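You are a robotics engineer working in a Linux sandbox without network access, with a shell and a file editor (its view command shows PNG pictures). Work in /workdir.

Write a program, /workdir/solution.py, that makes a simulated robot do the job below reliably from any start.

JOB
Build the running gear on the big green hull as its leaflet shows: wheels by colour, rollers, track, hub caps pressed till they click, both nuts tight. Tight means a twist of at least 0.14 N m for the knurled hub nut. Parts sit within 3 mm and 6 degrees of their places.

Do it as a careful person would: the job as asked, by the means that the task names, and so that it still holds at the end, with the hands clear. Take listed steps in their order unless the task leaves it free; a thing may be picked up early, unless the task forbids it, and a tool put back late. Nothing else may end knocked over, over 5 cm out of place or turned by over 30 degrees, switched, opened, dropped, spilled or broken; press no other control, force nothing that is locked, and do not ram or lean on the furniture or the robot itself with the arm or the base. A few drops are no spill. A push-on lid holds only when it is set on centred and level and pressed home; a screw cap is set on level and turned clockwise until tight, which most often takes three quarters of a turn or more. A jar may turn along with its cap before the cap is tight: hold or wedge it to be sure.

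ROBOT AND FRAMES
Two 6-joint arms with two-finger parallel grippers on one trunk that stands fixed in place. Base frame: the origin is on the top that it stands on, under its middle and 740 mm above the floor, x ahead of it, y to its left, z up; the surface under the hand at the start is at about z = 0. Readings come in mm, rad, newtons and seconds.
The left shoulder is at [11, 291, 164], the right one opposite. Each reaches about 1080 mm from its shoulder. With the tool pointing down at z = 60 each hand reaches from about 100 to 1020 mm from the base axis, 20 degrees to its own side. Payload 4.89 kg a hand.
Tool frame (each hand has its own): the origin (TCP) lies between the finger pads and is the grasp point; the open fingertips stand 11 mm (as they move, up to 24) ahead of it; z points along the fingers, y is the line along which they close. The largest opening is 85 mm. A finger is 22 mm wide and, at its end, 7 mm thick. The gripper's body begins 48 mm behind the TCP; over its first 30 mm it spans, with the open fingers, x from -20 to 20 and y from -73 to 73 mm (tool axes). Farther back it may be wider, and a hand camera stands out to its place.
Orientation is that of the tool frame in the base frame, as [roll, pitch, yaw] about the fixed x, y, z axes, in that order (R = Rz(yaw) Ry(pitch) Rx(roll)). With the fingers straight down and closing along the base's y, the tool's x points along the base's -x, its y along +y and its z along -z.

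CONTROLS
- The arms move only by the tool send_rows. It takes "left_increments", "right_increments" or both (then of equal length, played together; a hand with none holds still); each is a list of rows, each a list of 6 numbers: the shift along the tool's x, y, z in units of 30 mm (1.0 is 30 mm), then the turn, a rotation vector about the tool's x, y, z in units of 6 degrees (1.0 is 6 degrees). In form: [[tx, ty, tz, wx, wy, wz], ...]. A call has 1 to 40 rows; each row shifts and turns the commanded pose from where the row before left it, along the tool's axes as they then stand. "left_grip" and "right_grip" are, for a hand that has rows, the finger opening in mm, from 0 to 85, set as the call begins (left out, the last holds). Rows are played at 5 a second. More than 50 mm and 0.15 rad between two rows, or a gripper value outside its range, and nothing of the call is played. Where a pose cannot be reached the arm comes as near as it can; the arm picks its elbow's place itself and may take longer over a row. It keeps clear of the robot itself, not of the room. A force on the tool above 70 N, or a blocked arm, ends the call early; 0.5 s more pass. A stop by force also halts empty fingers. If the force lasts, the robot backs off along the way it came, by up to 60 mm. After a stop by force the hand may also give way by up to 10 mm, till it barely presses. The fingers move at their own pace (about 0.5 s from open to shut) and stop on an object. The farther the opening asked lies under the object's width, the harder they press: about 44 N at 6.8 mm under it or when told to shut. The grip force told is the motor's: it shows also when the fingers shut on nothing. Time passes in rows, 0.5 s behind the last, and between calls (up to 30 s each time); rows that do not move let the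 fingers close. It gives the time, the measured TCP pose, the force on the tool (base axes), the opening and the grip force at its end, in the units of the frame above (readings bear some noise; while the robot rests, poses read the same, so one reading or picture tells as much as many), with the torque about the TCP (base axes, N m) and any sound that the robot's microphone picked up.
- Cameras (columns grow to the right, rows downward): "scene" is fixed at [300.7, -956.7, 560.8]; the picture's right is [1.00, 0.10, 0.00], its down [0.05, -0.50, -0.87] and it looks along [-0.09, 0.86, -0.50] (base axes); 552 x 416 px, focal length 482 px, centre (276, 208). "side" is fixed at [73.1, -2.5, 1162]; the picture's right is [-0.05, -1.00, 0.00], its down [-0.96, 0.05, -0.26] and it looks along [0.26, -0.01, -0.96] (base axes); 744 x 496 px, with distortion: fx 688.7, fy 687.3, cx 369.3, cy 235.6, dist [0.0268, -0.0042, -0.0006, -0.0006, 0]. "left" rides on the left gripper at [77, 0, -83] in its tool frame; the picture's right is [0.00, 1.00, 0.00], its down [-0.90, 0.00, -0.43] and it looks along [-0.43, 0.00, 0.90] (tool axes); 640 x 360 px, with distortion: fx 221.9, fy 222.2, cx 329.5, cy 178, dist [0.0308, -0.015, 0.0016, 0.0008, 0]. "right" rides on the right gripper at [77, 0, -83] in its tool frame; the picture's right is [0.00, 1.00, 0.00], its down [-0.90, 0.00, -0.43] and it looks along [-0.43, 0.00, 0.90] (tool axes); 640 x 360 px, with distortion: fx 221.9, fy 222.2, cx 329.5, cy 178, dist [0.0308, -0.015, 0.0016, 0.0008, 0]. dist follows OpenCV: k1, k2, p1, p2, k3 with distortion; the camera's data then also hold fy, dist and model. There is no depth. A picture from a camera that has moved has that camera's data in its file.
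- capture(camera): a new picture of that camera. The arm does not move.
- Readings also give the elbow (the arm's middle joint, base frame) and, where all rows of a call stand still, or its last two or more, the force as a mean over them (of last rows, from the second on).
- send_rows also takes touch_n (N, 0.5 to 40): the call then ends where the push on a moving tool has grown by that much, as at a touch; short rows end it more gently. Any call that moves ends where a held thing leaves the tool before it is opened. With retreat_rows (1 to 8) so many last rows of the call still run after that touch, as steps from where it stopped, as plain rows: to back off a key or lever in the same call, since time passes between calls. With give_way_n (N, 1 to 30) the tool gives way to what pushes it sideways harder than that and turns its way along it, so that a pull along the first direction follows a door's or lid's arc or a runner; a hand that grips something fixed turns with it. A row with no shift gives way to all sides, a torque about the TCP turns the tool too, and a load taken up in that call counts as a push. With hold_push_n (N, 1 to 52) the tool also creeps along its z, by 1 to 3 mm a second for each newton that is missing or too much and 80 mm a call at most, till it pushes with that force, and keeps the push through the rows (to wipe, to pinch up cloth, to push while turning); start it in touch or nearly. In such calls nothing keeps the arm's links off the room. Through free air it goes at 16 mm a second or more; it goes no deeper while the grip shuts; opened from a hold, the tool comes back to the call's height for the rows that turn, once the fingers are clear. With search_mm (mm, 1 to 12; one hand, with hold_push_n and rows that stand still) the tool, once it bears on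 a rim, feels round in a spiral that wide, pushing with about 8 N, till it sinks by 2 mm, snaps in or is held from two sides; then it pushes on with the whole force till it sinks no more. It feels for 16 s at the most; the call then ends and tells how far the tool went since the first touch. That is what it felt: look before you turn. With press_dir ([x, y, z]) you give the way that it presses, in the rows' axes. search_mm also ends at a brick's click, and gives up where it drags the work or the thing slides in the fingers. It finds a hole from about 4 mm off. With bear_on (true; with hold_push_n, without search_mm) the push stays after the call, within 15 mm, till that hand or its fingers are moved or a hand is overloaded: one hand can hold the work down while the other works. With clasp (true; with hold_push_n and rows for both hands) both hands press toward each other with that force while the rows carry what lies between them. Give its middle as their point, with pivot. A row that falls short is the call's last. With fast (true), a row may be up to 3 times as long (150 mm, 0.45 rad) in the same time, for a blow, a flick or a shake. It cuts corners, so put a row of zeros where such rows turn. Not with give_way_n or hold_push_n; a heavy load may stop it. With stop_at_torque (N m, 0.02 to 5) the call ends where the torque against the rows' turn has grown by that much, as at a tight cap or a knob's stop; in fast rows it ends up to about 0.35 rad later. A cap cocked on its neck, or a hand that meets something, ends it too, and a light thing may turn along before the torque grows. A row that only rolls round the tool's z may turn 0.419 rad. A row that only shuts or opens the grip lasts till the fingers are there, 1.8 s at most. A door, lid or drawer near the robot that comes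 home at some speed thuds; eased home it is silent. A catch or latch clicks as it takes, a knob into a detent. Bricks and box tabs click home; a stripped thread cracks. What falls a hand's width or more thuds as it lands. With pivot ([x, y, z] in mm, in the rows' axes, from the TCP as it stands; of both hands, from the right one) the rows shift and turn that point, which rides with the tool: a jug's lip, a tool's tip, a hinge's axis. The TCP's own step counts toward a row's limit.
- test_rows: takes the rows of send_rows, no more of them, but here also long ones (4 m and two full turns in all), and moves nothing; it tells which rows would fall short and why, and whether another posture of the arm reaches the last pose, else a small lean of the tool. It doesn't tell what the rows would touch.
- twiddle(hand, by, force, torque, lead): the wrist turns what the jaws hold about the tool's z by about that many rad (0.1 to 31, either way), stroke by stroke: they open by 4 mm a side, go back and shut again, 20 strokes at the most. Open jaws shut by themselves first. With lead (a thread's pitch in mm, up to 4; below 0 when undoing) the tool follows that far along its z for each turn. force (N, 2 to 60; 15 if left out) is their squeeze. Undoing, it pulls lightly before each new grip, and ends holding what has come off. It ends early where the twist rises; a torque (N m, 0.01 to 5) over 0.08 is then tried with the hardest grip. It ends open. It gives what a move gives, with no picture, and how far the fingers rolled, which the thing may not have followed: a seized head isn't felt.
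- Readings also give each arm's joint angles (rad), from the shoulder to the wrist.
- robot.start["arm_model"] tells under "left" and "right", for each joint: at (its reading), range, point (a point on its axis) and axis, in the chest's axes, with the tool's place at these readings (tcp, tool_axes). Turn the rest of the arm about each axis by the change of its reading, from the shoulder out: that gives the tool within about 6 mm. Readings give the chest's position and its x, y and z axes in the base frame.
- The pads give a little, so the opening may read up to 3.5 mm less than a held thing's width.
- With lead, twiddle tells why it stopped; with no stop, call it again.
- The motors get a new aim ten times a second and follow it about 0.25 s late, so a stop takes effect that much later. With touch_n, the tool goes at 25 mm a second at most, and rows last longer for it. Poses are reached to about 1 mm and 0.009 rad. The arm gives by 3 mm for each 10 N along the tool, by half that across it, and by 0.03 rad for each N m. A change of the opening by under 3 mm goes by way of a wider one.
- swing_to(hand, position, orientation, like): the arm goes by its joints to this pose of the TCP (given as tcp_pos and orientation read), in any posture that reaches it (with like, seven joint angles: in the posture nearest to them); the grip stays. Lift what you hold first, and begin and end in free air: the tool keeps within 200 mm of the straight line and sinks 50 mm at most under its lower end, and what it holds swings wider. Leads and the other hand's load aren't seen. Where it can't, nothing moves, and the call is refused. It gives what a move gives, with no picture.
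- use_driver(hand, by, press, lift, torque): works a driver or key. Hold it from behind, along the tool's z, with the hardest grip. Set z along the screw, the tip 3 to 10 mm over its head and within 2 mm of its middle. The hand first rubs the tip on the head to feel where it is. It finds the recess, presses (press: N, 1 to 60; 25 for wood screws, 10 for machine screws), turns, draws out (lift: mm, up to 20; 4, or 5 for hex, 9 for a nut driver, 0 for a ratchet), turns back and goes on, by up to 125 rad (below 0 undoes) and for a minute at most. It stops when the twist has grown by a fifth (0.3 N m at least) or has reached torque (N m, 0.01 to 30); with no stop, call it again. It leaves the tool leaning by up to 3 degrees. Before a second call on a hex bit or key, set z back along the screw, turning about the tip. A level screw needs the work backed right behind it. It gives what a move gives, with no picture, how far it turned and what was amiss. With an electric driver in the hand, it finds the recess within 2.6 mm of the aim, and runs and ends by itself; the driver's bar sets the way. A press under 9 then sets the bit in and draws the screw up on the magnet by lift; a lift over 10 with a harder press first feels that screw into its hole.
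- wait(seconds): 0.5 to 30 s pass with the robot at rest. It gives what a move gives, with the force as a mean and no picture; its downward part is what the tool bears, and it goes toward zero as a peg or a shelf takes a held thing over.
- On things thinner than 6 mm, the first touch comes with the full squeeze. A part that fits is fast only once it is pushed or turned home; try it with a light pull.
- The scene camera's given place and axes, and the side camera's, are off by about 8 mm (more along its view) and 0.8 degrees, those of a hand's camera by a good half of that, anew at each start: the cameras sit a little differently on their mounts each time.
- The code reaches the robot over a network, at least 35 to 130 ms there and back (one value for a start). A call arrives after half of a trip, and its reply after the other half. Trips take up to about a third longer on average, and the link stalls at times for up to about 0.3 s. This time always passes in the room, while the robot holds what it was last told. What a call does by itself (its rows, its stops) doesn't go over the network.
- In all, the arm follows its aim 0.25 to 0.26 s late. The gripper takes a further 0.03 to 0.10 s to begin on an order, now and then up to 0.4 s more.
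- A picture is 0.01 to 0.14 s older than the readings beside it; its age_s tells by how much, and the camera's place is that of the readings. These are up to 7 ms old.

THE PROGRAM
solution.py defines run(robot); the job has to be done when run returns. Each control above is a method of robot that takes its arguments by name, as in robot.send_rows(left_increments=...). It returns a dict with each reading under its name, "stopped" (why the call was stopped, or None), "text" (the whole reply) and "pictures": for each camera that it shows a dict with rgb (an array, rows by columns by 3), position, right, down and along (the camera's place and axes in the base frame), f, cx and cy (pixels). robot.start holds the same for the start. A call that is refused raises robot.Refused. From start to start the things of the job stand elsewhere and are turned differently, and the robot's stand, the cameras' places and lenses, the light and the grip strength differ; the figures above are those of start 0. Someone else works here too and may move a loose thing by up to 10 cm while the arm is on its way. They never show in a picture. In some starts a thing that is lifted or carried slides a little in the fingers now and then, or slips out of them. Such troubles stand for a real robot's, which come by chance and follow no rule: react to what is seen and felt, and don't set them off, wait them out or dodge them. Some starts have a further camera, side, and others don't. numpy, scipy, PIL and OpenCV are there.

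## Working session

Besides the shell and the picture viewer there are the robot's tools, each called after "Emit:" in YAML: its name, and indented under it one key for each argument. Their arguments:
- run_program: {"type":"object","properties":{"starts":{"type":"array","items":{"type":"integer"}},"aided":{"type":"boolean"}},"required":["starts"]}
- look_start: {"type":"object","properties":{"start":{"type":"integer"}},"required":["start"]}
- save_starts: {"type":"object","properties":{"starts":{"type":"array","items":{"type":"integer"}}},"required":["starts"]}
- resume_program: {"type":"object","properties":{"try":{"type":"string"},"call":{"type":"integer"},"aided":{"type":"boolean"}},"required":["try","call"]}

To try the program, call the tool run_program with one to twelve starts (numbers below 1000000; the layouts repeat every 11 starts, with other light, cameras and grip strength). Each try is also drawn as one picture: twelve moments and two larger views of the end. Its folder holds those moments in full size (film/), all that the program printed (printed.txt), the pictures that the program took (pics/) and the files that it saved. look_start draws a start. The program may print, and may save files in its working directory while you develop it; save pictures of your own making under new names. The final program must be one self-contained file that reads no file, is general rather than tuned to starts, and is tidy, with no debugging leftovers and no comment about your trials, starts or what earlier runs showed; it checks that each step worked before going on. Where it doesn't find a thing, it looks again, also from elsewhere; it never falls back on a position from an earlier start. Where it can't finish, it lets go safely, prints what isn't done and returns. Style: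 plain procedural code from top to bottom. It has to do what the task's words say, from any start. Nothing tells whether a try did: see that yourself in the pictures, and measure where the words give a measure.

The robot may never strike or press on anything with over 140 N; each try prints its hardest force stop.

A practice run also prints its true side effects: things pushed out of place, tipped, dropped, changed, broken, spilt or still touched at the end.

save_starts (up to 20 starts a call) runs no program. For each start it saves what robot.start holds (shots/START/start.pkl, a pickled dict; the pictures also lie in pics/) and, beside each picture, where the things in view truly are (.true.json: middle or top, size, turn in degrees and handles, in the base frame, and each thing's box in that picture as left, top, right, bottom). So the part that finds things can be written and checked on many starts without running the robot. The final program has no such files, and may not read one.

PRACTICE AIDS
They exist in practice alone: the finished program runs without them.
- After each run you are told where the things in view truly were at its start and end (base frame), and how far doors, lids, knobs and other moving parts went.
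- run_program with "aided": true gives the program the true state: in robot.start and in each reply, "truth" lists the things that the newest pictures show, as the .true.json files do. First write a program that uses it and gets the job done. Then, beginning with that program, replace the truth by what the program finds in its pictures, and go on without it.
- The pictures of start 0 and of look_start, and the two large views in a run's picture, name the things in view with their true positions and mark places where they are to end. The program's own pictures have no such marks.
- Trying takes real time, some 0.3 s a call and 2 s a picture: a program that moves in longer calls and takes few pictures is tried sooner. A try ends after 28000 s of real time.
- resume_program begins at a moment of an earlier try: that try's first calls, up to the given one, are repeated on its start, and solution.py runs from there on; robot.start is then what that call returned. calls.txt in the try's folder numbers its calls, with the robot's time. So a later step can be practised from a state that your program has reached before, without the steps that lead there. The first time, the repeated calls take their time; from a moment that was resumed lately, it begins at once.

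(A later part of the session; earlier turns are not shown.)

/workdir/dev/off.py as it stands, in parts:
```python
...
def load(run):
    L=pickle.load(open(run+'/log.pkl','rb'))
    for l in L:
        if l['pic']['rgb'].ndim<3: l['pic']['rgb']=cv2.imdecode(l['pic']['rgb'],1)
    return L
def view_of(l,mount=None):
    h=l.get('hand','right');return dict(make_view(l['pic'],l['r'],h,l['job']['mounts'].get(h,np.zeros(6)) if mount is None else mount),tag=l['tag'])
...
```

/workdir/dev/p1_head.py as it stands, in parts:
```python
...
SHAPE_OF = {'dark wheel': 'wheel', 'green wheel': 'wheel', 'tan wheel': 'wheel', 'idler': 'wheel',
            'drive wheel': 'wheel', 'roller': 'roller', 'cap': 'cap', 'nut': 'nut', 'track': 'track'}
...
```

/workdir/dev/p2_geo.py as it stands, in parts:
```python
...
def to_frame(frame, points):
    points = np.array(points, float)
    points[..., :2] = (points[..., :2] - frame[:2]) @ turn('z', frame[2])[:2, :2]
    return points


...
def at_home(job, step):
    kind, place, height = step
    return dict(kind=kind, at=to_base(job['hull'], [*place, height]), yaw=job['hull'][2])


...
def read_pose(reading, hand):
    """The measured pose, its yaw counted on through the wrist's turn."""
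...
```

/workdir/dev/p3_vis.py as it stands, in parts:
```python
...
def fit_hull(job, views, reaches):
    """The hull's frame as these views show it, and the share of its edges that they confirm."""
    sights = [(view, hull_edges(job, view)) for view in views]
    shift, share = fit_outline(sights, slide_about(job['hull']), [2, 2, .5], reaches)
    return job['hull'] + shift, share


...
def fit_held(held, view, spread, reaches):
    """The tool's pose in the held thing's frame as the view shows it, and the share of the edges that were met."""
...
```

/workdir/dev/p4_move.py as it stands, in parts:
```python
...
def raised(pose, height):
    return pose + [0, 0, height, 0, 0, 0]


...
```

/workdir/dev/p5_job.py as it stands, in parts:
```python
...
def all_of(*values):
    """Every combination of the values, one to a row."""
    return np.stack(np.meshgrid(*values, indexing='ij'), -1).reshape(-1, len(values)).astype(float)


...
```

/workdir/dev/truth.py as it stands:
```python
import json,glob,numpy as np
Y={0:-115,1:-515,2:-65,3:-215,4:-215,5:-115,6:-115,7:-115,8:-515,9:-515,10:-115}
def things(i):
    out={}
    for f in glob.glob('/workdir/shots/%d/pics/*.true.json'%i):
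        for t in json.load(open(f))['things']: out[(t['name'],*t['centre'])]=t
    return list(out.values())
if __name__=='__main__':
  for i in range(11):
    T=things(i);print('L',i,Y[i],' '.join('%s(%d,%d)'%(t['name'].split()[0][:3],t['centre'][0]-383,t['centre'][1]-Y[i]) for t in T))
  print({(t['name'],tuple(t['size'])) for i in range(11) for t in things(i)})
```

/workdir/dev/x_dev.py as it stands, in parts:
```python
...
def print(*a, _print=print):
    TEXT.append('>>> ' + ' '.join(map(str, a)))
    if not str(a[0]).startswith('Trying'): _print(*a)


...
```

View /workdir/v/a.png

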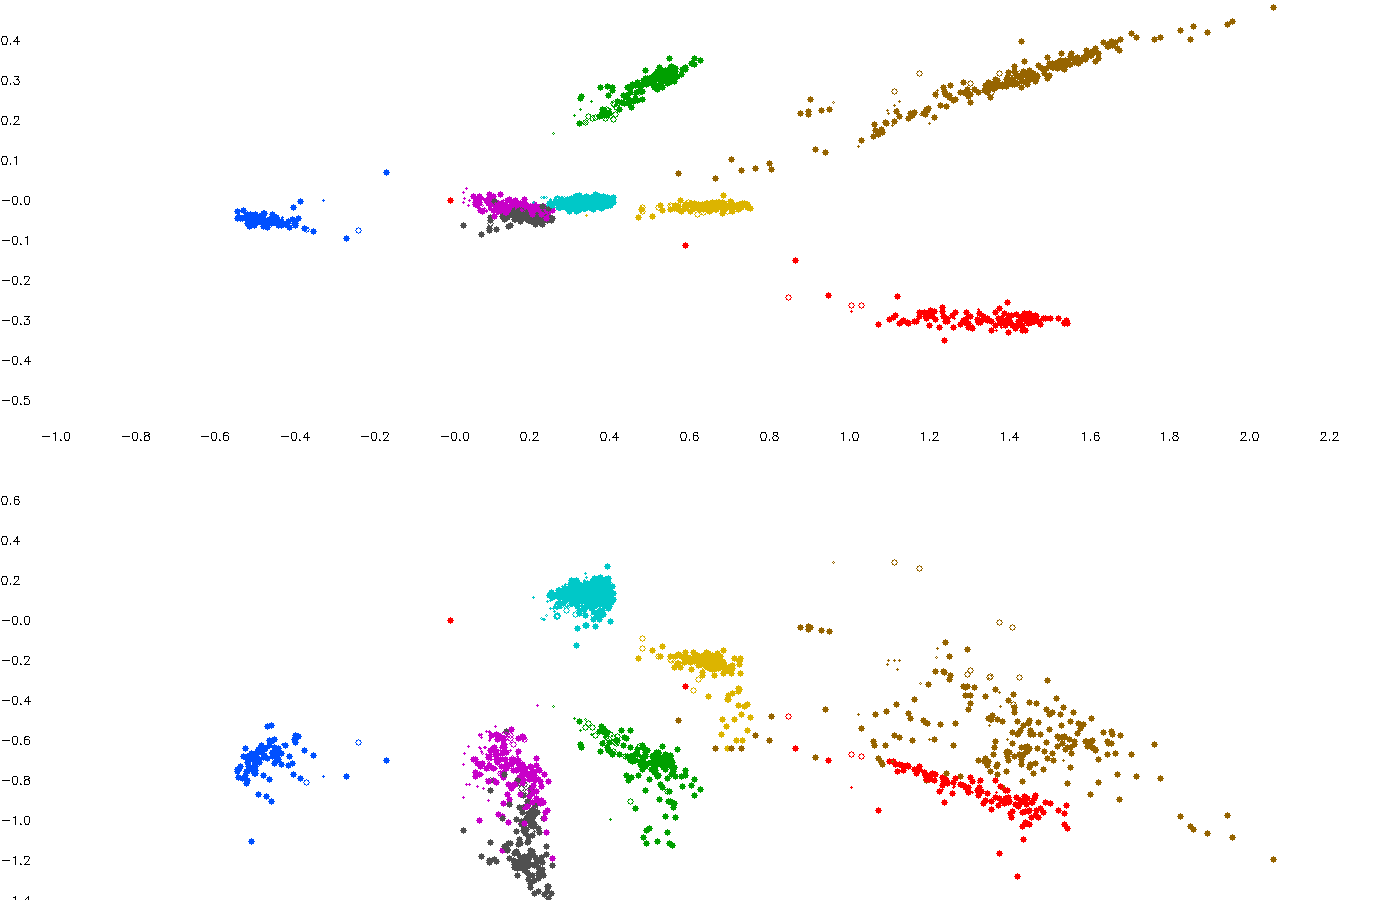

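```bash
cd /workdir && cat > dev/t32.py <<'E'
exec(open('/workdir/dev/off.py').read())
from multiprocessing import Pool
def one(s):
    L=load('/workdir/runs/012_start%d'%s);out=[];base=None
    for k,l in enumerate(L):
        held=l['job']['held']
        if not held: continue
        v=view_of(l);tr=held['kind']=='track'
        if l['tag']=='shut':
            p,m=fit_held(held,v,[1,.3,.1,.2 if tr else .001,.3,.001],(3,1.5,1.5));base=dict(held,pose=p);d0=p-held['pose'];m0=m
        if l['tag']=='check_over_hull':
            res=[]
            for dz in (0,2.5,5,7.5):
                h=dict(base,pose=raised(base['pose'],dz));p,m=fit_held(h,v,[.15,.15,2,.2 if tr else .001,.2,.001],(2,1.5,1.5));res.append((m,p-base['pose']))
            m,d=max(res,key=lambda r:r[0]);out.append((s,k,held['kind'],d0,m0,d,m,[round(r[0],2) for r in res]))
    return out
if __name__=='__main__':
    D=sum(Pool(2).map(one,range(11,22),1),[]);pickle.dump(D,open('/workdir/dev/t32.pkl','wb'))
    for sh in ('wheel','roller','cap','nut','track'):
        E=[d for d in D if SHAPE_OF[d[2]]==sh];a=np.array([np.r_[d[3],d[4]] for d in E]);b=np.array([np.r_[d[5],d[6]] for d in E])
        print(sh,len(E),'shut med',np.median(a,0),'sd',a.std(0),'minmet',a[:,6].min().round(2));print('   over med',np.median(b,0),'mad',np.median(abs(b-np.median(b,0)),0))
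    for d in D:
        if abs(d[5][2])>.7 or d[6]<.6 or abs(d[3][0])>1: print(d[0],d[1],d[2],d[3][:3],'%.2f'%d[4],d[5],'%.2f'%d[6],np.array(d[7]))
E
time python3 dev/t32.py
```

```text
wheel 96 shut med [-0.06 -0.01 -0.05 -0.    0.   -0.    0.69] sd [0.38 0.18 0.04 0.   0.15 0.   0.1 ] minmet 0.53
   over med [-0.01  0.03 -0.09  0.    0.02  0.    0.72] mad [0.07 0.06 0.48 0.   0.08 0.   0.06]
roller 33 shut med [ 0.08 -0.    0.02 -0.    0.17 -0.    0.8 ] sd [0.39 0.17 0.02 0.   0.11 0.   0.06] minmet 0.63
   over med [-0.07 -0.    0.11  0.    0.13 -0.    0.8 ] mad [0.03 0.03 0.1  0.   0.04 0.   0.06]
cap 65 shut med [ 0.1   0.02  0.01  0.   -0.    0.    0.62] sd [0.63 0.15 0.01 0.   0.03 0.   0.17] minmet 0.35
   over med [-0.06  0.   -0.02 -0.    0.04  0.    0.79] mad [0.02 0.04 0.51 0.   0.01 0.   0.12]
nut 10 shut med [-0.24 -0.01  0.05 -0.   -0.05  0.    0.89] sd [0.28 0.16 0.01 0.   0.05 0.   0.09] minmet 0.64
   over med [-0.09 -0.02  0.27 -0.    0.05  0.    0.91] mad [0.03 0.06 0.1  0.   0.02 0.   0.05]
track 9 shut med [ 0.04  0.    0.34 -0.05  0.19 -0.    0.81] sd [0.13 0.   0.14 0.11 0.43 0.   0.12] minmet 0.58
   over med [-0.03 -0.    0.09  0.01 -0.06 -0.    0.78] mad [0.05 0.   0.48 0.03 0.1  0.   0.03]
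11 26 green wheel [ 0.16  0.06 -0.04] 0.75 [-0.23  0.09 -1.2  -0.    0.18  0.  ] 0.76 [0.76 0.46 0.4  0.4 ]
11 36 dark wheel [-0.16  0.07 -0.06] 0.58 [-0.06  0.09 -1.17 -0.    0.09  0.  ] 0.73 [0.73 0.66 0.32 0.43]
11 54 drive wheel [-0.3  -0.02  0.01] 0.53 [-0.06  0.05  0.22 -0.    0.04  0.  ] 0.53 [0.52 0.53 0.52 0.48]
11 79 cap [ 0.45 -0.31  0.01] 0.55 [-0.07  0.11 -0.89 -0.    0.04  0.  ] 0.73 [0.73 0.29 0.33 0.32]
11 83 cap [ 0.95 -0.35  0.01] 0.62 [-0.06  0.06 -1.1  -0.    0.03  0.  ] 0.79 [0.79 0.33 0.23 0.38]
12 20 dark wheel [-0.12  0.2  -0.05] 0.59 [ 0.03 -0.14 -1.09 -0.    0.05 -0.  ] 0.65 [0.65 0.6  0.44 0.43]
12 31 tan wheel [-0.06 -0.11  0.07] 0.75 [-0.12  0.25  0.92 -0.    0.01  0.  ] 0.81 [0.74 0.81 0.42 0.38]
12 35 dark wheel [ 0.08  0.09 -0.06] 0.74 [-0.   -0.03 -1.19  0.    0.08  0.  ] 0.82 [0.82 0.73 0.52 0.47]
12 47 idler [ 0.45  0.06 -0.06] 0.72 [ 0.04 -0.05 -2.17  0.    0.04  0.  ] 0.78 [0.78 0.58 0.6  0.47]
12 59 roller [1.02 0.17 0.03] 0.63 [-0.11  0.01  0.5  -0.    0.19  0.  ] 0.78 [0.76 0.78 0.34 0.42]
12 79 cap [0.28 0.13 0.  ] 0.65 [-0.06 -0.08  0.08 -0.    0.04 -0.  ] 0.55 [0.5  0.55 0.32 0.33]
12 87 cap [-0.47 -0.    0.01] 0.68 [-0.03  0.01 -0.99  0.    0.02  0.  ] 0.64 [0.64 0.19 0.45 0.36]
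12 91 cap [0.61 0.07 0.  ] 0.45 [-0.05 -0.05 -0.71  0.    0.03 -0.  ] 0.50 [0.5  0.29 0.48 0.5 ]
12 95 cap [0.32 0.09 0.  ] 0.50 [-0.04 -0.07 -0.32  0.    0.03 -0.  ] 0.52 [0.52 0.52 0.45 0.41]
13 20 dark wheel [-0.12 -0.   -0.08] 0.66 [-0.01 -0.04 -0.72  0.    0.1   0.  ] 0.71 [0.71 0.71 0.43 0.4 ]
13 37 green wheel [ 0.07  0.01 -0.04] 0.76 [-0.01 -0.08 -2.51  0.    0.04 -0.  ] 0.76 [0.76 0.6  0.41 0.43]
13 47 idler [ 0.33 -0.06 -0.05] 0.64 [ 0.07 -0.1  -0.83  0.    0.09 -0.  ] 0.65 [0.65 0.63 0.33 0.35]
13 61 drive wheel [-0.99  0.63 -0.02] 0.60 [ 0.08 -0.17 -0.09 -0.   -0.01 -0.  ] 0.55 [0.55 0.43 0.38 0.49]
13 92 cap [ 0.05 -0.1  -0.  ] 0.55 [-0.06 -0.13 -1.21  0.    0.04 -0.  ] 0.64 [0.64 0.5  0.32 0.29]
13 96 cap [1.29 0.11 0.02] 0.70 [-0.13 -0.04  0.16  0.    0.12 -0.  ] 0.87 [0.84 0.87 0.3  0.2 ]
13 100 cap [ 0.54  0.2  -0.  ] 0.46 [ 0.04 -0.    0.08  0.   -0.04  0.  ] 0.35 [0.35 0.33 0.24 0.23]
13 104 cap [ 0.3  -0.06  0.01] 0.82 [-0.03 -0.03  1.47  0.   -0.01 -0.  ] 0.90 [0.74 0.83 0.9  0.8 ]
14 27 green wheel [ 0.13 -0.   -0.02] 0.54 [-0.07 -0.21  0.65  0.    0.01 -0.  ] 0.58 [0.58 0.57 0.43 0.3 ]
14 68 track [-0.01  0.    0.23] 0.58 [-0.31 -0.    1.26 -0.21 -0.69 -0.  ] 0.72 [0.72 0.72 0.7  0.58]
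14 69 track [-0.01  0.    0.23] 0.58 [-0.32  0.    1.27 -0.2  -0.63 -0.  ] 0.75 [0.75 0.74 0.71 0.68]
14 73 cap [ 0.94 -0.24  0.01] 0.62 [-0.09  0.03 -0.83 -0.    0.06  0.  ] 0.83 [0.83 0.46 0.5  0.5 ]
14 77 cap [ 1.04 -0.12  0.01] 0.59 [-0.07 -0.08 -1.08  0.    0.04 -0.  ] 0.82 [0.82 0.38 0.55 0.32]
14 93 cap [ 1.2  -0.24  0.01] 0.45 [-0.07 -0.04 -0.09  0.    0.07 -0.  ] 0.77 [0.77 0.77 0.24 0.36]
15 20 dark wheel [ 0.68 -0.01 -0.06] 0.68 [-0.15  0.02 -0.92 -0.    0.12  0.  ] 0.80 [0.8  0.68 0.24 0.35]
15 24 green wheel [ 0.09 -0.03 -0.05] 0.81 [-0.16  0.02 -1.39 -0.    0.14  0.  ] 0.76 [0.76 0.4  0.29 0.35]
15 28 tan wheel [-1.12 -0.   -0.06] 0.73 [ 0.03  0.07 -0.16  0.   -0.2   0.  ] 0.83 [0.83 0.38 0.39 0.43]
15 32 dark wheel [-0.08  0.01 -0.03] 0.67 [-0.09  0.02 -1.25 -0.    0.09  0.  ] 0.76 [0.76 0.63 0.26 0.35]
15 58 drive wheel [-1.32  0.08 -0.11] 0.57 [ 0.1  -0.04 -0.08 -0.   -0.06 -0.  ] 0.62 [0.62 0.49 0.48 0.33]
15 85 cap [ 0.37 -0.09 -0.  ] 0.73 [-0.07  0.01 -1.8   0.    0.04  0.  ] 0.50 [0.5  0.27 0.32 0.36]
15 97 cap [0.45 0.03 0.01] 0.90 [-0.07 -0.07  0.95  0.    0.08 -0.  ] 0.96 [0.96 0.91 0.95 0.95]
16 20 dark wheel [-0.93  0.07 -0.05] 0.68 [-0.11 -0.06 -0.88 -0.    0.09 -0.  ] 0.72 [0.72 0.61 0.44 0.37]
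16 24 green wheel [-0.1  -0.16 -0.07] 0.60 [-0.26  0.13 -1.14  0.    0.18  0.  ] 0.77 [0.77 0.39 0.28 0.37]
16 32 dark wheel [ 0.69 -0.1  -0.06] 0.58 [-0.12  0.06 -0.74 -0.    0.16  0.  ] 0.79 [0.78 0.79 0.4  0.4 ]
16 36 green wheel [-0.35 -0.06 -0.05] 0.69 [ 0.09  0.02  2.2  -0.   -0.06 -0.  ] 0.77 [0.58 0.77 0.39 0.3 ]
16 46 idler [ 1.17 -0.01 -0.06] 0.56 [ 0.05  0.15  0.07 -0.   -0.05  0.  ] 0.68 [0.63 0.68 0.35 0.42]
16 76 cap [ 1.23 -0.03  0.  ] 0.35 [-0.06  0.04 -1.8  -0.    0.04  0.  ] 0.55 [0.55 0.46 0.35 0.36]
16 84 cap [ 0.88 -0.17  0.02] 0.50 [-0.07  0.01 -0.76  0.    0.04  0.  ] 0.90 [0.9  0.38 0.48 0.41]
16 96 cap [ 0.37 -0.05  0.  ] 0.90 [-0.09  0.08 -4.16 -0.    0.04  0.  ] 0.67 [0.67 0.47 0.47 0.55]
17 24 green wheel [ 0.2  -0.04 -0.06] 0.74 [-0.01  0.06  0.61 -0.   -0.02  0.  ] 0.59 [0.58 0.59 0.5  0.31]
17 28 tan wheel [-0.14  0.1   0.07] 0.67 [-0.   -0.07  5.06  0.   -0.1  -0.  ] 0.77 [0.58 0.58 0.77 0.71]
17 29 tan wheel [-0.14  0.1   0.07] 0.67 [-0.05 -0.04  4.85  0.   -0.08  0.  ] 0.77 [0.49 0.58 0.77 0.5 ]
17 30 tan wheel [-0.14  0.1   0.07] 0.67 [-0.01 -0.07  4.88  0.   -0.1  -0.  ] 0.75 [0.61 0.7  0.75 0.49]
17 38 dark wheel [ 0.31 -0.07 -0.09] 0.66 [-0.15  0.1   1.48 -0.    0.16  0.  ] 0.81 [0.8  0.81 0.38 0.42]
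17 42 green wheel [-0.57 -0.   -0.05] 0.66 [-0.03 -0.01  1.67  0.   -0.04 -0.  ] 0.65 [0.64 0.65 0.42 0.3 ]
17 67 roller [-1.11 -0.2   0.  ] 0.72 [-0.04 -0.    5.93  0.    0.03 -0.  ] 0.77 [0.56 0.7  0.77 0.77]
17 80 cap [ 1.81 -0.04  0.01] 0.50 [-0.06 -0.08 -1.23  0.    0.04 -0.  ] 0.48 [0.48 0.21 0.3  0.35]
17 84 cap [ 0.18 -0.21  0.02] 0.50 [-0.1  -0.06 -0.97  0.    0.09 -0.  ] 0.82 [0.82 0.48 0.5  0.35]
18 24 green wheel [ 0.33 -0.2  -0.07] 0.62 [-0.22  0.24 -0.88 -0.    0.19  0.  ] 0.62 [0.62 0.32 0.35 0.34]
18 42 green wheel [ 0.24  0.01 -0.05] 0.62 [-0.02 -0.   -0.71  0.    0.02 -0.  ] 0.65 [0.65 0.37 0.37 0.34]
18 50 idler [ 0.21 -0.15 -0.06] 0.53 [-0.05  0.08 -0.76  0.    0.07  0.  ] 0.68 [0.68 0.35 0.29 0.35]
18 133 cap [0.52 0.09 0.  ] 0.50 [-0.05  0.12 -1.73 -0.    0.04  0.  ] 0.88 [0.88 0.28 0.35 0.33]
18 137 cap [-1.24  0.06 -0.  ] 0.81 [ 0.01 -0.03  0.23  0.   -0.02 -0.  ] 0.81 [0.79 0.81 0.74 0.25]
19 20 dark wheel [ 0.2   0.13 -0.09] 0.71 [-0.15 -0.11 -0.04  0.    0.12 -0.  ] 0.54 [0.54 0.46 0.39 0.37]
19 44 idler [-0.03  0.19 -0.11] 0.77 [-0.01 -0.27 -0.17  0.   -0.03 -0.  ] 0.56 [0.56 0.47 0.38 0.42]
19 52 roller [ 0.54 -0.07  0.02] 0.67 [-0.04  0.13  0.64 -0.    0.12  0.  ] 0.58 [0.58 0.55 0.35 0.22]
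19 79 cap [0.36 0.04 0.  ] 0.43 [-0.04  0.02 -0.29 -0.    0.03  0.  ] 0.45 [0.45 0.42 0.39 0.23]
19 83 cap [0.2  0.03 0.  ] 0.64 [-0.04  0.   -0.29  0.    0.02  0.  ] 0.57 [0.57 0.24 0.23 0.32]
19 87 cap [-0.04  0.04  0.01] 0.64 [-0.05 -0.01  0.9  -0.    0.04 -0.  ] 0.59 [0.55 0.59 0.36 0.36]
19 91 cap [-0.79  0.07 -0.01] 0.57 [-0.04 -0.03 -0.34 -0.    0.03 -0.  ] 0.50 [0.5  0.2  0.41 0.43]
19 95 cap [0.97 0.07 0.  ] 0.62 [ 0.02  0.06  3.66 -0.   -0.01  0.  ] 0.38 [0.36 0.38 0.36 0.32]
19 99 cap [ 0.14  0.15 -0.01] 0.52 [ 0.   -0.02  8.41  0.   -0.01 -0.  ] 0.50 [0.48 0.27 0.24 0.5 ]
19 103 nut [0.22 0.09 0.05] 0.64 [-0.1   0.17  1.39 -0.    0.06  0.  ] 0.73 [0.73 0.66 0.23 0.12]
20 20 dark wheel [-0.07 -0.08 -0.11] 0.70 [-0.07 -0.07 -0.23  0.    0.1  -0.  ] 0.57 [0.57 0.29 0.48 0.39]
20 28 tan wheel [-0.33 -0.07 -0.05] 0.59 [ 0.08  0.04  4.97  0.   -0.06 -0.  ] 0.69 [0.35 0.57 0.69 0.41]
20 29 tan wheel [-0.33 -0.07 -0.05] 0.59 [ 0.07  0.05  4.04  0.   -0.05  0.  ] 0.70 [0.65 0.7  0.7  0.53]
20 30 tan wheel [-0.33 -0.07 -0.05] 0.59 [ 0.1   0.08  2.48  0.   -0.06  0.  ] 0.71 [0.53 0.71 0.41 0.31]
20 34 tan wheel [-0.21 -0.2  -0.05] 0.57 [ 0.06  0.18  8.2   0.   -0.05  0.  ] 0.68 [0.36 0.31 0.62 0.68]
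20 35 tan wheel [-0.21 -0.2  -0.05] 0.57 [-0.    0.04  0.84  0.   -0.05  0.  ] 0.35 [0.35 0.27 0.26 0.33]
20 36 tan wheel [-0.21 -0.2  -0.05] 0.57 [-0.06 -0.01  0.67  0.    0.02 -0.  ] 0.33 [0.33 0.27 0.24 0.29]
20 49 green wheel [ 0.22 -0.13 -0.05] 0.56 [ 0.01  0.05 -1.05  0.    0.02 -0.  ] 0.66 [0.66 0.35 0.33 0.36]
20 53 tan wheel [ 0.01 -0.25 -0.05] 0.54 [ 0.24  0.08  2.43 -0.   -0.2  -0.  ] 0.70 [0.66 0.7  0.51 0.27]
20 61 idler [ 0.15 -0.04 -0.01] 0.73 [-0.01  0.05 -3.44 -0.    0.02  0.  ] 0.84 [0.84 0.64 0.65 0.65]
20 99 cap [-0.29  0.04  0.  ] 0.45 [-0.06 -0.06  0.18  0.    0.04 -0.  ] 0.38 [0.36 0.38 0.25 0.36]
20 111 cap [ 0.68 -0.13  0.  ] 0.50 [-0.05  0.01 -0.61  0.    0.03  0.  ] 0.41 [0.41 0.29 0.27 0.36]
20 115 cap [-0.02 -0.05  0.01] 0.80 [-0.   -0.12  0.75 -0.    0.01 -0.  ] 0.68 [0.68 0.44 0.25 0.4 ]
20 119 nut [-0.52 -0.03  0.03] 0.79 [-0.05 -0.02  0.85 -0.   -0.03 -0.  ] 0.91 [0.91 0.89 0.32 0.4 ]
21 20 dark wheel [ 0.11  0.31 -0.05] 0.66 [-0.11 -0.06 -0.91 -0.    0.1  -0.  ] 0.72 [0.72 0.66 0.49 0.3 ]
21 32 dark wheel [-0.21  0.29 -0.05] 0.65 [-0.08  0.13 -1.12  0.    0.08  0.  ] 0.74 [0.74 0.66 0.43 0.42]
21 36 green wheel [-0.19  0.28  0.01] 0.72 [-0.14  0.07  2.59 -0.    0.05  0.  ] 0.71 [0.68 0.71 0.71 0.6 ]
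21 47 idler [-0.39  0.26 -0.07] 0.72 [ 0.06  0.03 -1.15  0.    0.05 -0.  ] 0.74 [0.74 0.42 0.38 0.33]
21 51 drive wheel [-0.12  0.01  0.01] 0.53 [ 0.03 -0.1   4.46  0.   -0.02 -0.  ] 0.58 [0.5  0.57 0.58 0.57]
21 74 cap [ 0.96 -0.03  0.01] 0.46 [-0.07  0.04 -1.25 -0.    0.04  0.  ] 0.70 [0.7  0.33 0.36 0.64]
21 78 cap [1.34 0.17 0.02] 0.57 [-0.07  0.15 -0.68 -0.    0.05  0.  ] 0.57 [0.57 0.26 0.45 0.36]
21 94 cap [0.13 0.13 0.02] 0.48 [-0.03  0.01 -0.92 -0.    0.01  0.  ] 0.68 [0.68 0.32 0.4  0.4 ]
real	0m57.059s
user	1m47.301s
sys	0m1.189s
```

```bash
cd /workdir; for t in touch push search down; do echo $t $(grep -h " $t F" runs/012_start*/log.txt | wc -l); done; grep -h -B2 ' search F' runs/012_start*/log.txt | sed 's/ M\[[^]]*\]//; s/  */ /g' | cut -c1-120 | grep -v '!' | head -40
cat > dev/t33.py <<'E'
exec(open('/workdir/dev/off.py').read())
from multiprocessing import Pool
def one(s):
    L=load('/workdir/runs/012_start%d'%s);out=[];C=pickle.load(open('/workdir/runs/012_start%d/calls.pkl'%s,'rb'))
    for k,l in enumerate(L):
        held=l['job']['held']
        if l['tag']=='shut':
            a=held['pose'];b,mb=fit_held(held,view_of(l),[1,.3,.1,.001,.3,.001],(3,1.5,1.5));h0=held
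        if l['tag']=='check_over_hull': c,mc=fit_held(h0,view_of(l),[1,.3,.3,.001,.3,.001],(3,1.5,1.5))
        if l['tag']=='left' and h0['kind'] not in('track','nut'):
            kind,place,home=l['job']['fitted'][-1];prev=[x for x in C if x[0]<l['n']];r=prev[-3][3];p=read_pose(r,l['hand'])
            tr=to_frame(np.r_[383+place[0],Y[s%11]+place[1],p[3]],p[:3]);hv=to_frame(np.r_[at_home(l['job'],(kind,place,home))['at'][:2],p[3]],p[:3])
            out.append((s,SHAPE_OF[kind],a[0]-tr[0],b[0]-tr[0],c[0]-tr[0],hv[0]-tr[0],hv[1]-tr[1],tr[1],mb,mc,p[2]-a[2]))
    return out
if __name__=='__main__':
    D=sum(Pool(2).map(one,range(11,22),1),[])
    for sh in ('wheel','roller','cap'):
        a=np.array([d[2:] for d in D if d[1]==sh]);print(sh,len(a),'med',np.median(a,0),'\n   sd',a.std(0),'\n   mad',1.48*np.median(abs(a-np.median(a,0)),0))
        rel=a[:,:3]-a[:,3:4];print('   vs seen hull: med',np.median(rel,0),'sd',rel.std(0),'mad',1.48*np.median(abs(rel-np.median(rel,0)),0))
E
python3 dev/t33.py
```

```text
touch 213
push 105
search 21
down 16
c285 t437 7 drive wheel push F[-1.6, -1.0, 8.7] g34.1 foot=180.00 
c286 t442 7 drive wheel search F[-0.3, 0.3, 0.8] g34.1 foot=152.30 
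--
c78 t106 0 dark wheel push F[-0.1, -2.0, 7.4] g34.6 foot=179.54 
c79 t116 0 dark wheel search F[0.7, -0.1, 0.8] g34.6 foot=152.34 
--
c101 t147 1 green wheel push F[0.2, 1.0, 8.9] g34.1 foot=178.79 
c102 t155 1 green wheel search F[-1.7, -0.3, 0.7] g34.1 foot=151.49 
--
c124 t187 2 tan wheel push F[-1.5, -1.9, 9.2] g33.8 foot=179.08 
c125 t194 2 tan wheel search F[0.1, 0.1, 1.9] g33.8 foot=151.98 
--
c143 t218 3 dark wheel push F[-0.7, 0.9, 8.3] g34.0 foot=179.79 
c144 t225 3 dark wheel search F[-0.4, -1.0, 0.6] g34.0 foot=152.59 
--
c170 t260 4 green wheel push F[-1.4, -0.8, 8.5] g34.6 foot=179.73 
c171 t270 4 green wheel search F[0.8, -1.0, 0.9] g34.6 foot=152.53 
--
c198 t310 5 tan wheel push F[-2.6, -0.8, 8.9] g34.3 foot=180.01 
c199 t317 5 tan wheel search F[-0.7, -0.9, 1.6] g34.3 foot=152.91 
--
c135 t190 2 tan wheel push F[-1.9, -0.8, 7.9] g34.1 foot=182.90 
c136 t195 2 tan wheel search F[-0.9, -0.6, -0.3] g34.1 foot=155.80 
--
c424 t624 13 cap push F[-0.3, 0.4, 7.4] g16.2 foot=177.58 
c425 t627 13 cap search F[-0.5, 0.0, 1.6] g16.2 foot=171.28 snap
--
c73 t103 0 dark wheel push F[-1.4, 0.5, 8.1] g34.6 foot=178.56 
c74 t112 0 dark wheel search F[-0.2, -0.9, 0.6] g34.6 foot=151.26 
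--
c97 t143 1 green wheel push F[-0.9, 0.3, 8.0] g33.7 foot=179.30 
c98 t154 1 green wheel search F[-0.7, 0.6, 0.7] g33.7 foot=152.00 
--
c117 t182 2 tan wheel push F[-0.8, 0.5, 8.6] g34.2 foot=183.95 
c118 t194 2 tan wheel search F[-0.8, -0.5, 0.4] g34.2 foot=156.55 
--
c125 t202 2 tan wheel push F[-1.2, 1.1, 7.0] g34.5 foot=183.41 
c126 t214 2 tan wheel search F[0.0, 0.0, -0.1] g33.8 foot=155.41 
--
c137 t227 2 tan wheel push F[-1.6, 1.6, 10.3] g33.8 foot=182.30 
wheel 87 med [  0.11   0.17  -0.09   0.01   0.05   0.04   0.71   0.71 152.  ] 
   sd [0.8  0.85 0.74 1.16 1.31 0.5  0.1  0.08 0.39] 
   mad [0.79 0.68 0.73 0.64 0.66 0.47 0.1  0.08 0.15]
   vs seen hull: med [0.1  0.17 0.01] sd [1.18 1.21 1.18] mad [0.76 0.63 0.73]
roller 33 med [ -0.37  -0.24  -0.31   0.08   0.46  -0.31   0.8    0.77 152.  ] 
   sd [0.52 0.55 0.53 0.46 0.5  0.55 0.06 0.1  0.38] 
   mad [0.72 0.51 0.57 0.38 0.28 0.6  0.05 0.08 0.15]
   vs seen hull: med [-0.48 -0.28 -0.47] sd [0.35 0.42 0.4 ] mad [0.31 0.41 0.44]
cap 65 med [  0.5    0.63   0.18  -0.04   0.14  -0.04   0.62   0.83 172.3 ] 
   sd [0.76 0.93 0.61 0.48 0.57 0.47 0.17 0.14 0.94] 
   mad [0.57 1.   0.55 0.44 0.63 0.5  0.18 0.15 0.44]
   vs seen hull: med [0.56 0.51 0.13] sd [0.59 0.73 0.43] mad [0.56 0.75 0.35]
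```

```bash
cd /workdir && for s in 11 12 13 14 15 16 17 18 19 20 21; do echo $s $(grep -o 'share=[0-9.]*' runs/012_start$s/log.txt | cut -c9- | tr '\n' ' '); done; grep -h '^hull' runs/012_start*/log.txt
cat > dev/t34.py <<'E'
exec(open('/workdir/dev/off.py').read())
from multiprocessing import Pool
def one(s):
    L=load('/workdir/runs/012_start%d'%s);jb=[l['job'] for l in L if l['tag']=='confirm'][0];m=jb['mounts']['right']
    cal=[l for l in L if l['tag']=='calibration_tour' and l['hand']=='right'];job=dict(cal[0]['job']);views=[view_of(l,m) for l in cal]
    near=[v for v in views if v['pose'][2]<240];t=time.time()
    fits=[fit_hull(dict(job,hull=job['hull']+d),near,(3,1.5)) for d in all_of([0,-5,5],[0,-5,5],[0])]
    b=max(fits,key=lambda f:f[1]);t=time.time()-t
    h,sh=fit_hull(dict(job,hull=b[0]),[v for v in views if v['pose'][2]<290],(2,1.5))
    tr=np.array([383,Y[s%11],0])
    return '%d guess %s mount %s best %s %.2f final %s %.2f shares %s t%.1f n%d'%(s,job['hull']-tr,m.round(1),b[0]-tr,b[1],h-tr,sh,np.array([f[1] for f in fits]),t,len(near))
if __name__=='__main__':
    print('\n'.join(Pool(2).map(one,range(11,22),1)))
E
python3 dev/t34.py
```

```text
11 74 80 73 73 72 65 68 95 69 64 72 75 63 62 64 65 66 67 67
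12 78 87 80 83 72 83 77 74 76 72 75 72 75 72 72 71 73 64
13 20 20 23 18 25 45 54 56 66 67 70 74 64 61 61 64 66 65 63
14 71 85 77 78 76 76 65 68 68 72 68 73 73 64 63 61 62 67 65 67
15 69 74 71 75 66 73 68 69 68 68 75 71 63 62 66 69 69 73 72
16 72 77 80 77 72 76 66 72 69 67 72 74 62 63 67 67 64 67 68
17 72 81 80 83 80 77 73 83 72 58 72 67 69 69 69 61 62 64 64 64 66 63
18 68 74 63 77 62 79 57 61 58 58 64 53 55 56 58 55
19 69 79 75 72 78 73 64 63 68 66 62 62 62 65 65 64 64 61
20 20 23 22 26 24 31 32 31 35 38 63 72 69 61 62 57 60 60 58 58 57 63 57 49
21 70 77 77 73 80 76 68 86 69 65 71 73 68 64 69 69 66 64 67
hull [ 382.4 -115.4    0.1] bench [ 383.1 -115.     0. ]
hull [ 383.  -515.     0.2] bench [ 383.1 -515.    -0. ]
hull [382.  -65.3  -0.1] bench [377.9 -65.3   0. ]
hull [ 382.8 -215.4    0.2] bench [ 382.4 -214.8   -0. ]
hull [ 381.9 -214.6    0. ] bench [ 383.4 -215.    -0. ]
hull [ 382.6 -115.6   -0.1] bench [ 383.2 -115.1    0. ]
hull [ 382.4 -114.7   -0.2] bench [ 383. -115.    0.]
hull [ 383.3 -115.2    0. ] bench [ 383.5 -113.9   -0.1]
hull [ 382.2 -515.3   -0.2] bench [ 382.6 -515.2    0. ]
hull [ 383.8 -513.6    0.7] bench [ 387.8 -517.4   -0. ]
hull [ 382.7 -114.6    0. ] bench [ 383.1 -114.4   -0. ]
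11 guess [-0.22  0.64  0.04] mount [ 0.5 -0.8  1.1 -0.9 -0.6  1.4] best [ 0.15 -0.    0.03] 0.82 final [ 0.09 -0.04  0.05] 0.83 shares [0.82 0.41 0.4  0.25 0.23 0.21 0.21 0.15 0.16] t2.2 n3
12 guess [-1.41 -4.6   0.39] mount [ 0.3 11.2 10.8 -1.2 -0.3 -1.8] best [ 0.26  0.08 -0.02] 0.79 final [ 0.13 -0.   -0.02] 0.84 shares [0.32 0.22 0.79 0.2  0.19 0.21 0.24 0.15 0.35] t2.6 n3
13 guess [-6.22 -1.5   0.04] mount [ 3.5 -0.1 -0.8 -8.8  1.5  4.8] best [ 0.15  0.08 -0.02] 0.76 final [0.13 0.07 0.01] 0.81 shares [0.22 0.16 0.21 0.18 0.16 0.18 0.76 0.3  0.44] t3.0 n3
14 guess [-0.27  0.82  0.55] mount [-1.2 -6.3  9.   0.7  0.4 -1.3] best [-0.6   0.22 -0.01] 0.76 final [-0.6   0.21 -0.02] 0.76 shares [0.76 0.41 0.34 0.24 0.22 0.19 0.19 0.15 0.14] t2.9 n3
15 guess [-2.41  0.81  0.11] mount [-4.8 -6.   2.2 -1.8  0.8  3.9] best [ 0.56  0.08 -0.05] 0.80 final [ 0.38 -0.04 -0.02] 0.85 shares [0.3  0.26 0.21 0.2  0.18 0.17 0.8  0.4  0.37] t3.1 n3
16 guess [ 2.56 -0.72  0.29] mount [ 5.9 -1.8  4.9  0.6  0.6 -2.1] best [ 0.17 -0.09  0.06] 0.84 final [ 0.2  -0.13  0.03] 0.85 shares [0.84 0.4  0.38 0.63 0.25 0.27 0.15 0.15 0.16] t3.5 n3
17 guess [-1.15 -4.57  0.36] mount [ 3.  -2.8  5.7 -2.6  5.   1.1] best [-0.03 -0.04 -0.  ] 0.80 final [-0.    0.    0.01] 0.82 shares [0.41 0.3  0.8  0.21 0.18 0.23 0.18 0.15 0.23] t2.9 n3
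18 guess [-0.67  5.33 -0.23] mount [ 2.4 -3.3 -4.2 -2.6 -3.8  2.1] best [ 0.71 -0.17  0.01] 0.74 final [ 0.63 -0.09 -0.02] 0.74 shares [0.32 0.74 0.25 0.15 0.19 0.17 0.13 0.18 0.14] t2.8 n3
19 guess [-1.65 -0.8  -0.14] mount [-6.1 -3.7 -0.9  1.4  1.8 -3.6] best [-0.39 -0.2   0.01] 0.72 final [-0.35 -0.24  0.02] 0.75 shares [0.72 0.33 0.37 0.21 0.16 0.18 0.18 0.12 0.2 ] t3.2 n3
20 guess [ 6.19 -3.96  0.52] mount [ 4.2  7.6 10.4  4.  -0.2  0.8] best [ 0.47 -0.01 -0.01] 0.72 final [ 0.39 -0.02 -0.01] 0.75 shares [0.12 0.12 0.18 0.38 0.28 0.72 0.1  0.1  0.12] t3.2 n3
21 guess [0.54 5.17 0.09] mount [-1.2 -1.8  1.3  1.  -5.  -1.8] best [ 0.02 -0.26 -0.01] 0.82 final [ 0.04 -0.17  0.  ] 0.84 shares [0.39 0.82 0.31 0.22 0.25 0.2  0.17 0.2  0.13] t3.0 n3
```

```bash
cd /workdir && ls runs | head -40; grep -rh -i -m6 'roll\|twist' runs/00[6-9]*/printed.txt runs/00[6-9]*/log.txt 2>/dev/null | grep -v roller | cut -c1-600 | head -12; grep -h -A5 'nut touch' runs/012_start1[135]/log.txt | cut -c1-160
```

```text
002_start1
003_start0
004_start0
005_start0
005_start1
005_start10
005_start2
005_start3
005_start4
005_start5
005_start6
005_start7
005_start8
005_start9
006_start0
007_start0
008_start0
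009_start0
010_start3
011_start3
012_start11
012_start12
012_start13
012_start14
012_start15
012_start16
012_start17
012_start18
012_start19
012_start20
012_start21
tw t350 [405.4  59.1 198.9] [58.3, 1.2, -0.32] F [-1.0, 0.7, 0.2] M [0.02, -0.03, -0.01] g 36.8 0.1 the twist at the wrist rose to the torque asked for {'fingers rolled': 1.466, 'strokes': 3}
fingers rolled: 1.466
stopped: the twist at the wrist rose to the torque asked for
tw again t361 [405.2  59.3 199.1] [55.1, 1.2, -0.38] F [0.3, -0.5, -0.2] M [0.01, 0.01, -0.03] g 35.4 0.1 the twist at the wrist rose to the torque asked for {'fingers rolled': 0.035, 'strokes': 2}
c554 t837 18 nut touch F[0.4, 0.9, 0.2] M[0.05, 0.02, 0.03] g23.9 foot=178.52 
c555 t841 18 nut turned F[2.8, -1.6, 3.0] M[-0.08, -0.02, -0.02] g23.9 foot=177.82 
c556 t842 18 nut pull F[1.8, -1.8, -5.0] M[-0.01, -0.03, -0.01] g23.9 foot=177.82 
>>> , home) and tighten_nut(job, target)
                                    ~~~~~~~~~~~^^^^^^^^^^^^^
  File "solution.py", line 1367, in tighten_nut
--
c566 t870 18 nut touch F[-1.6, -0.2, -0.2] M[0.05, -0.02, 0.0] g23.7 foot=177.95 
c567 t873 18 nut turned F[1.2, -1.8, 4.5] M[-0.05, 0.05, 0.04] g23.7 foot=177.25 
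c568 t874 18 nut pull F[-0.6, -2.2, -4.4] M[-0.01, 0.03, 0.0] g23.7 foot=177.35 
>>> , home) and tighten_nut(job, target)
                                    ~~~~~~~~~~~^^^^^^^^^^^^^
  File "solution.py", line 1367, in tighten_nut
--
c567 t847 18 nut touch F[0.1, 1.5, -0.4] M[0.0, -0.01, 0.02] g24.0 foot=178.17 
c568 t850 18 nut turned F[2.9, -5.0, 3.7] M[-0.2, 0.09, 0.01] g24.0 foot=177.37 
c569 t852 18 nut pull F[2.4, -3.9, -6.2] M[-0.07, -0.11, 0.01] g24.0 foot=177.57 
>>> , home) and tighten_nut(job, target)
                                    ~~~~~~~~~~~^^^^^^^^^^^^^
  File "solution.py", line 1367, in tighten_nut
```

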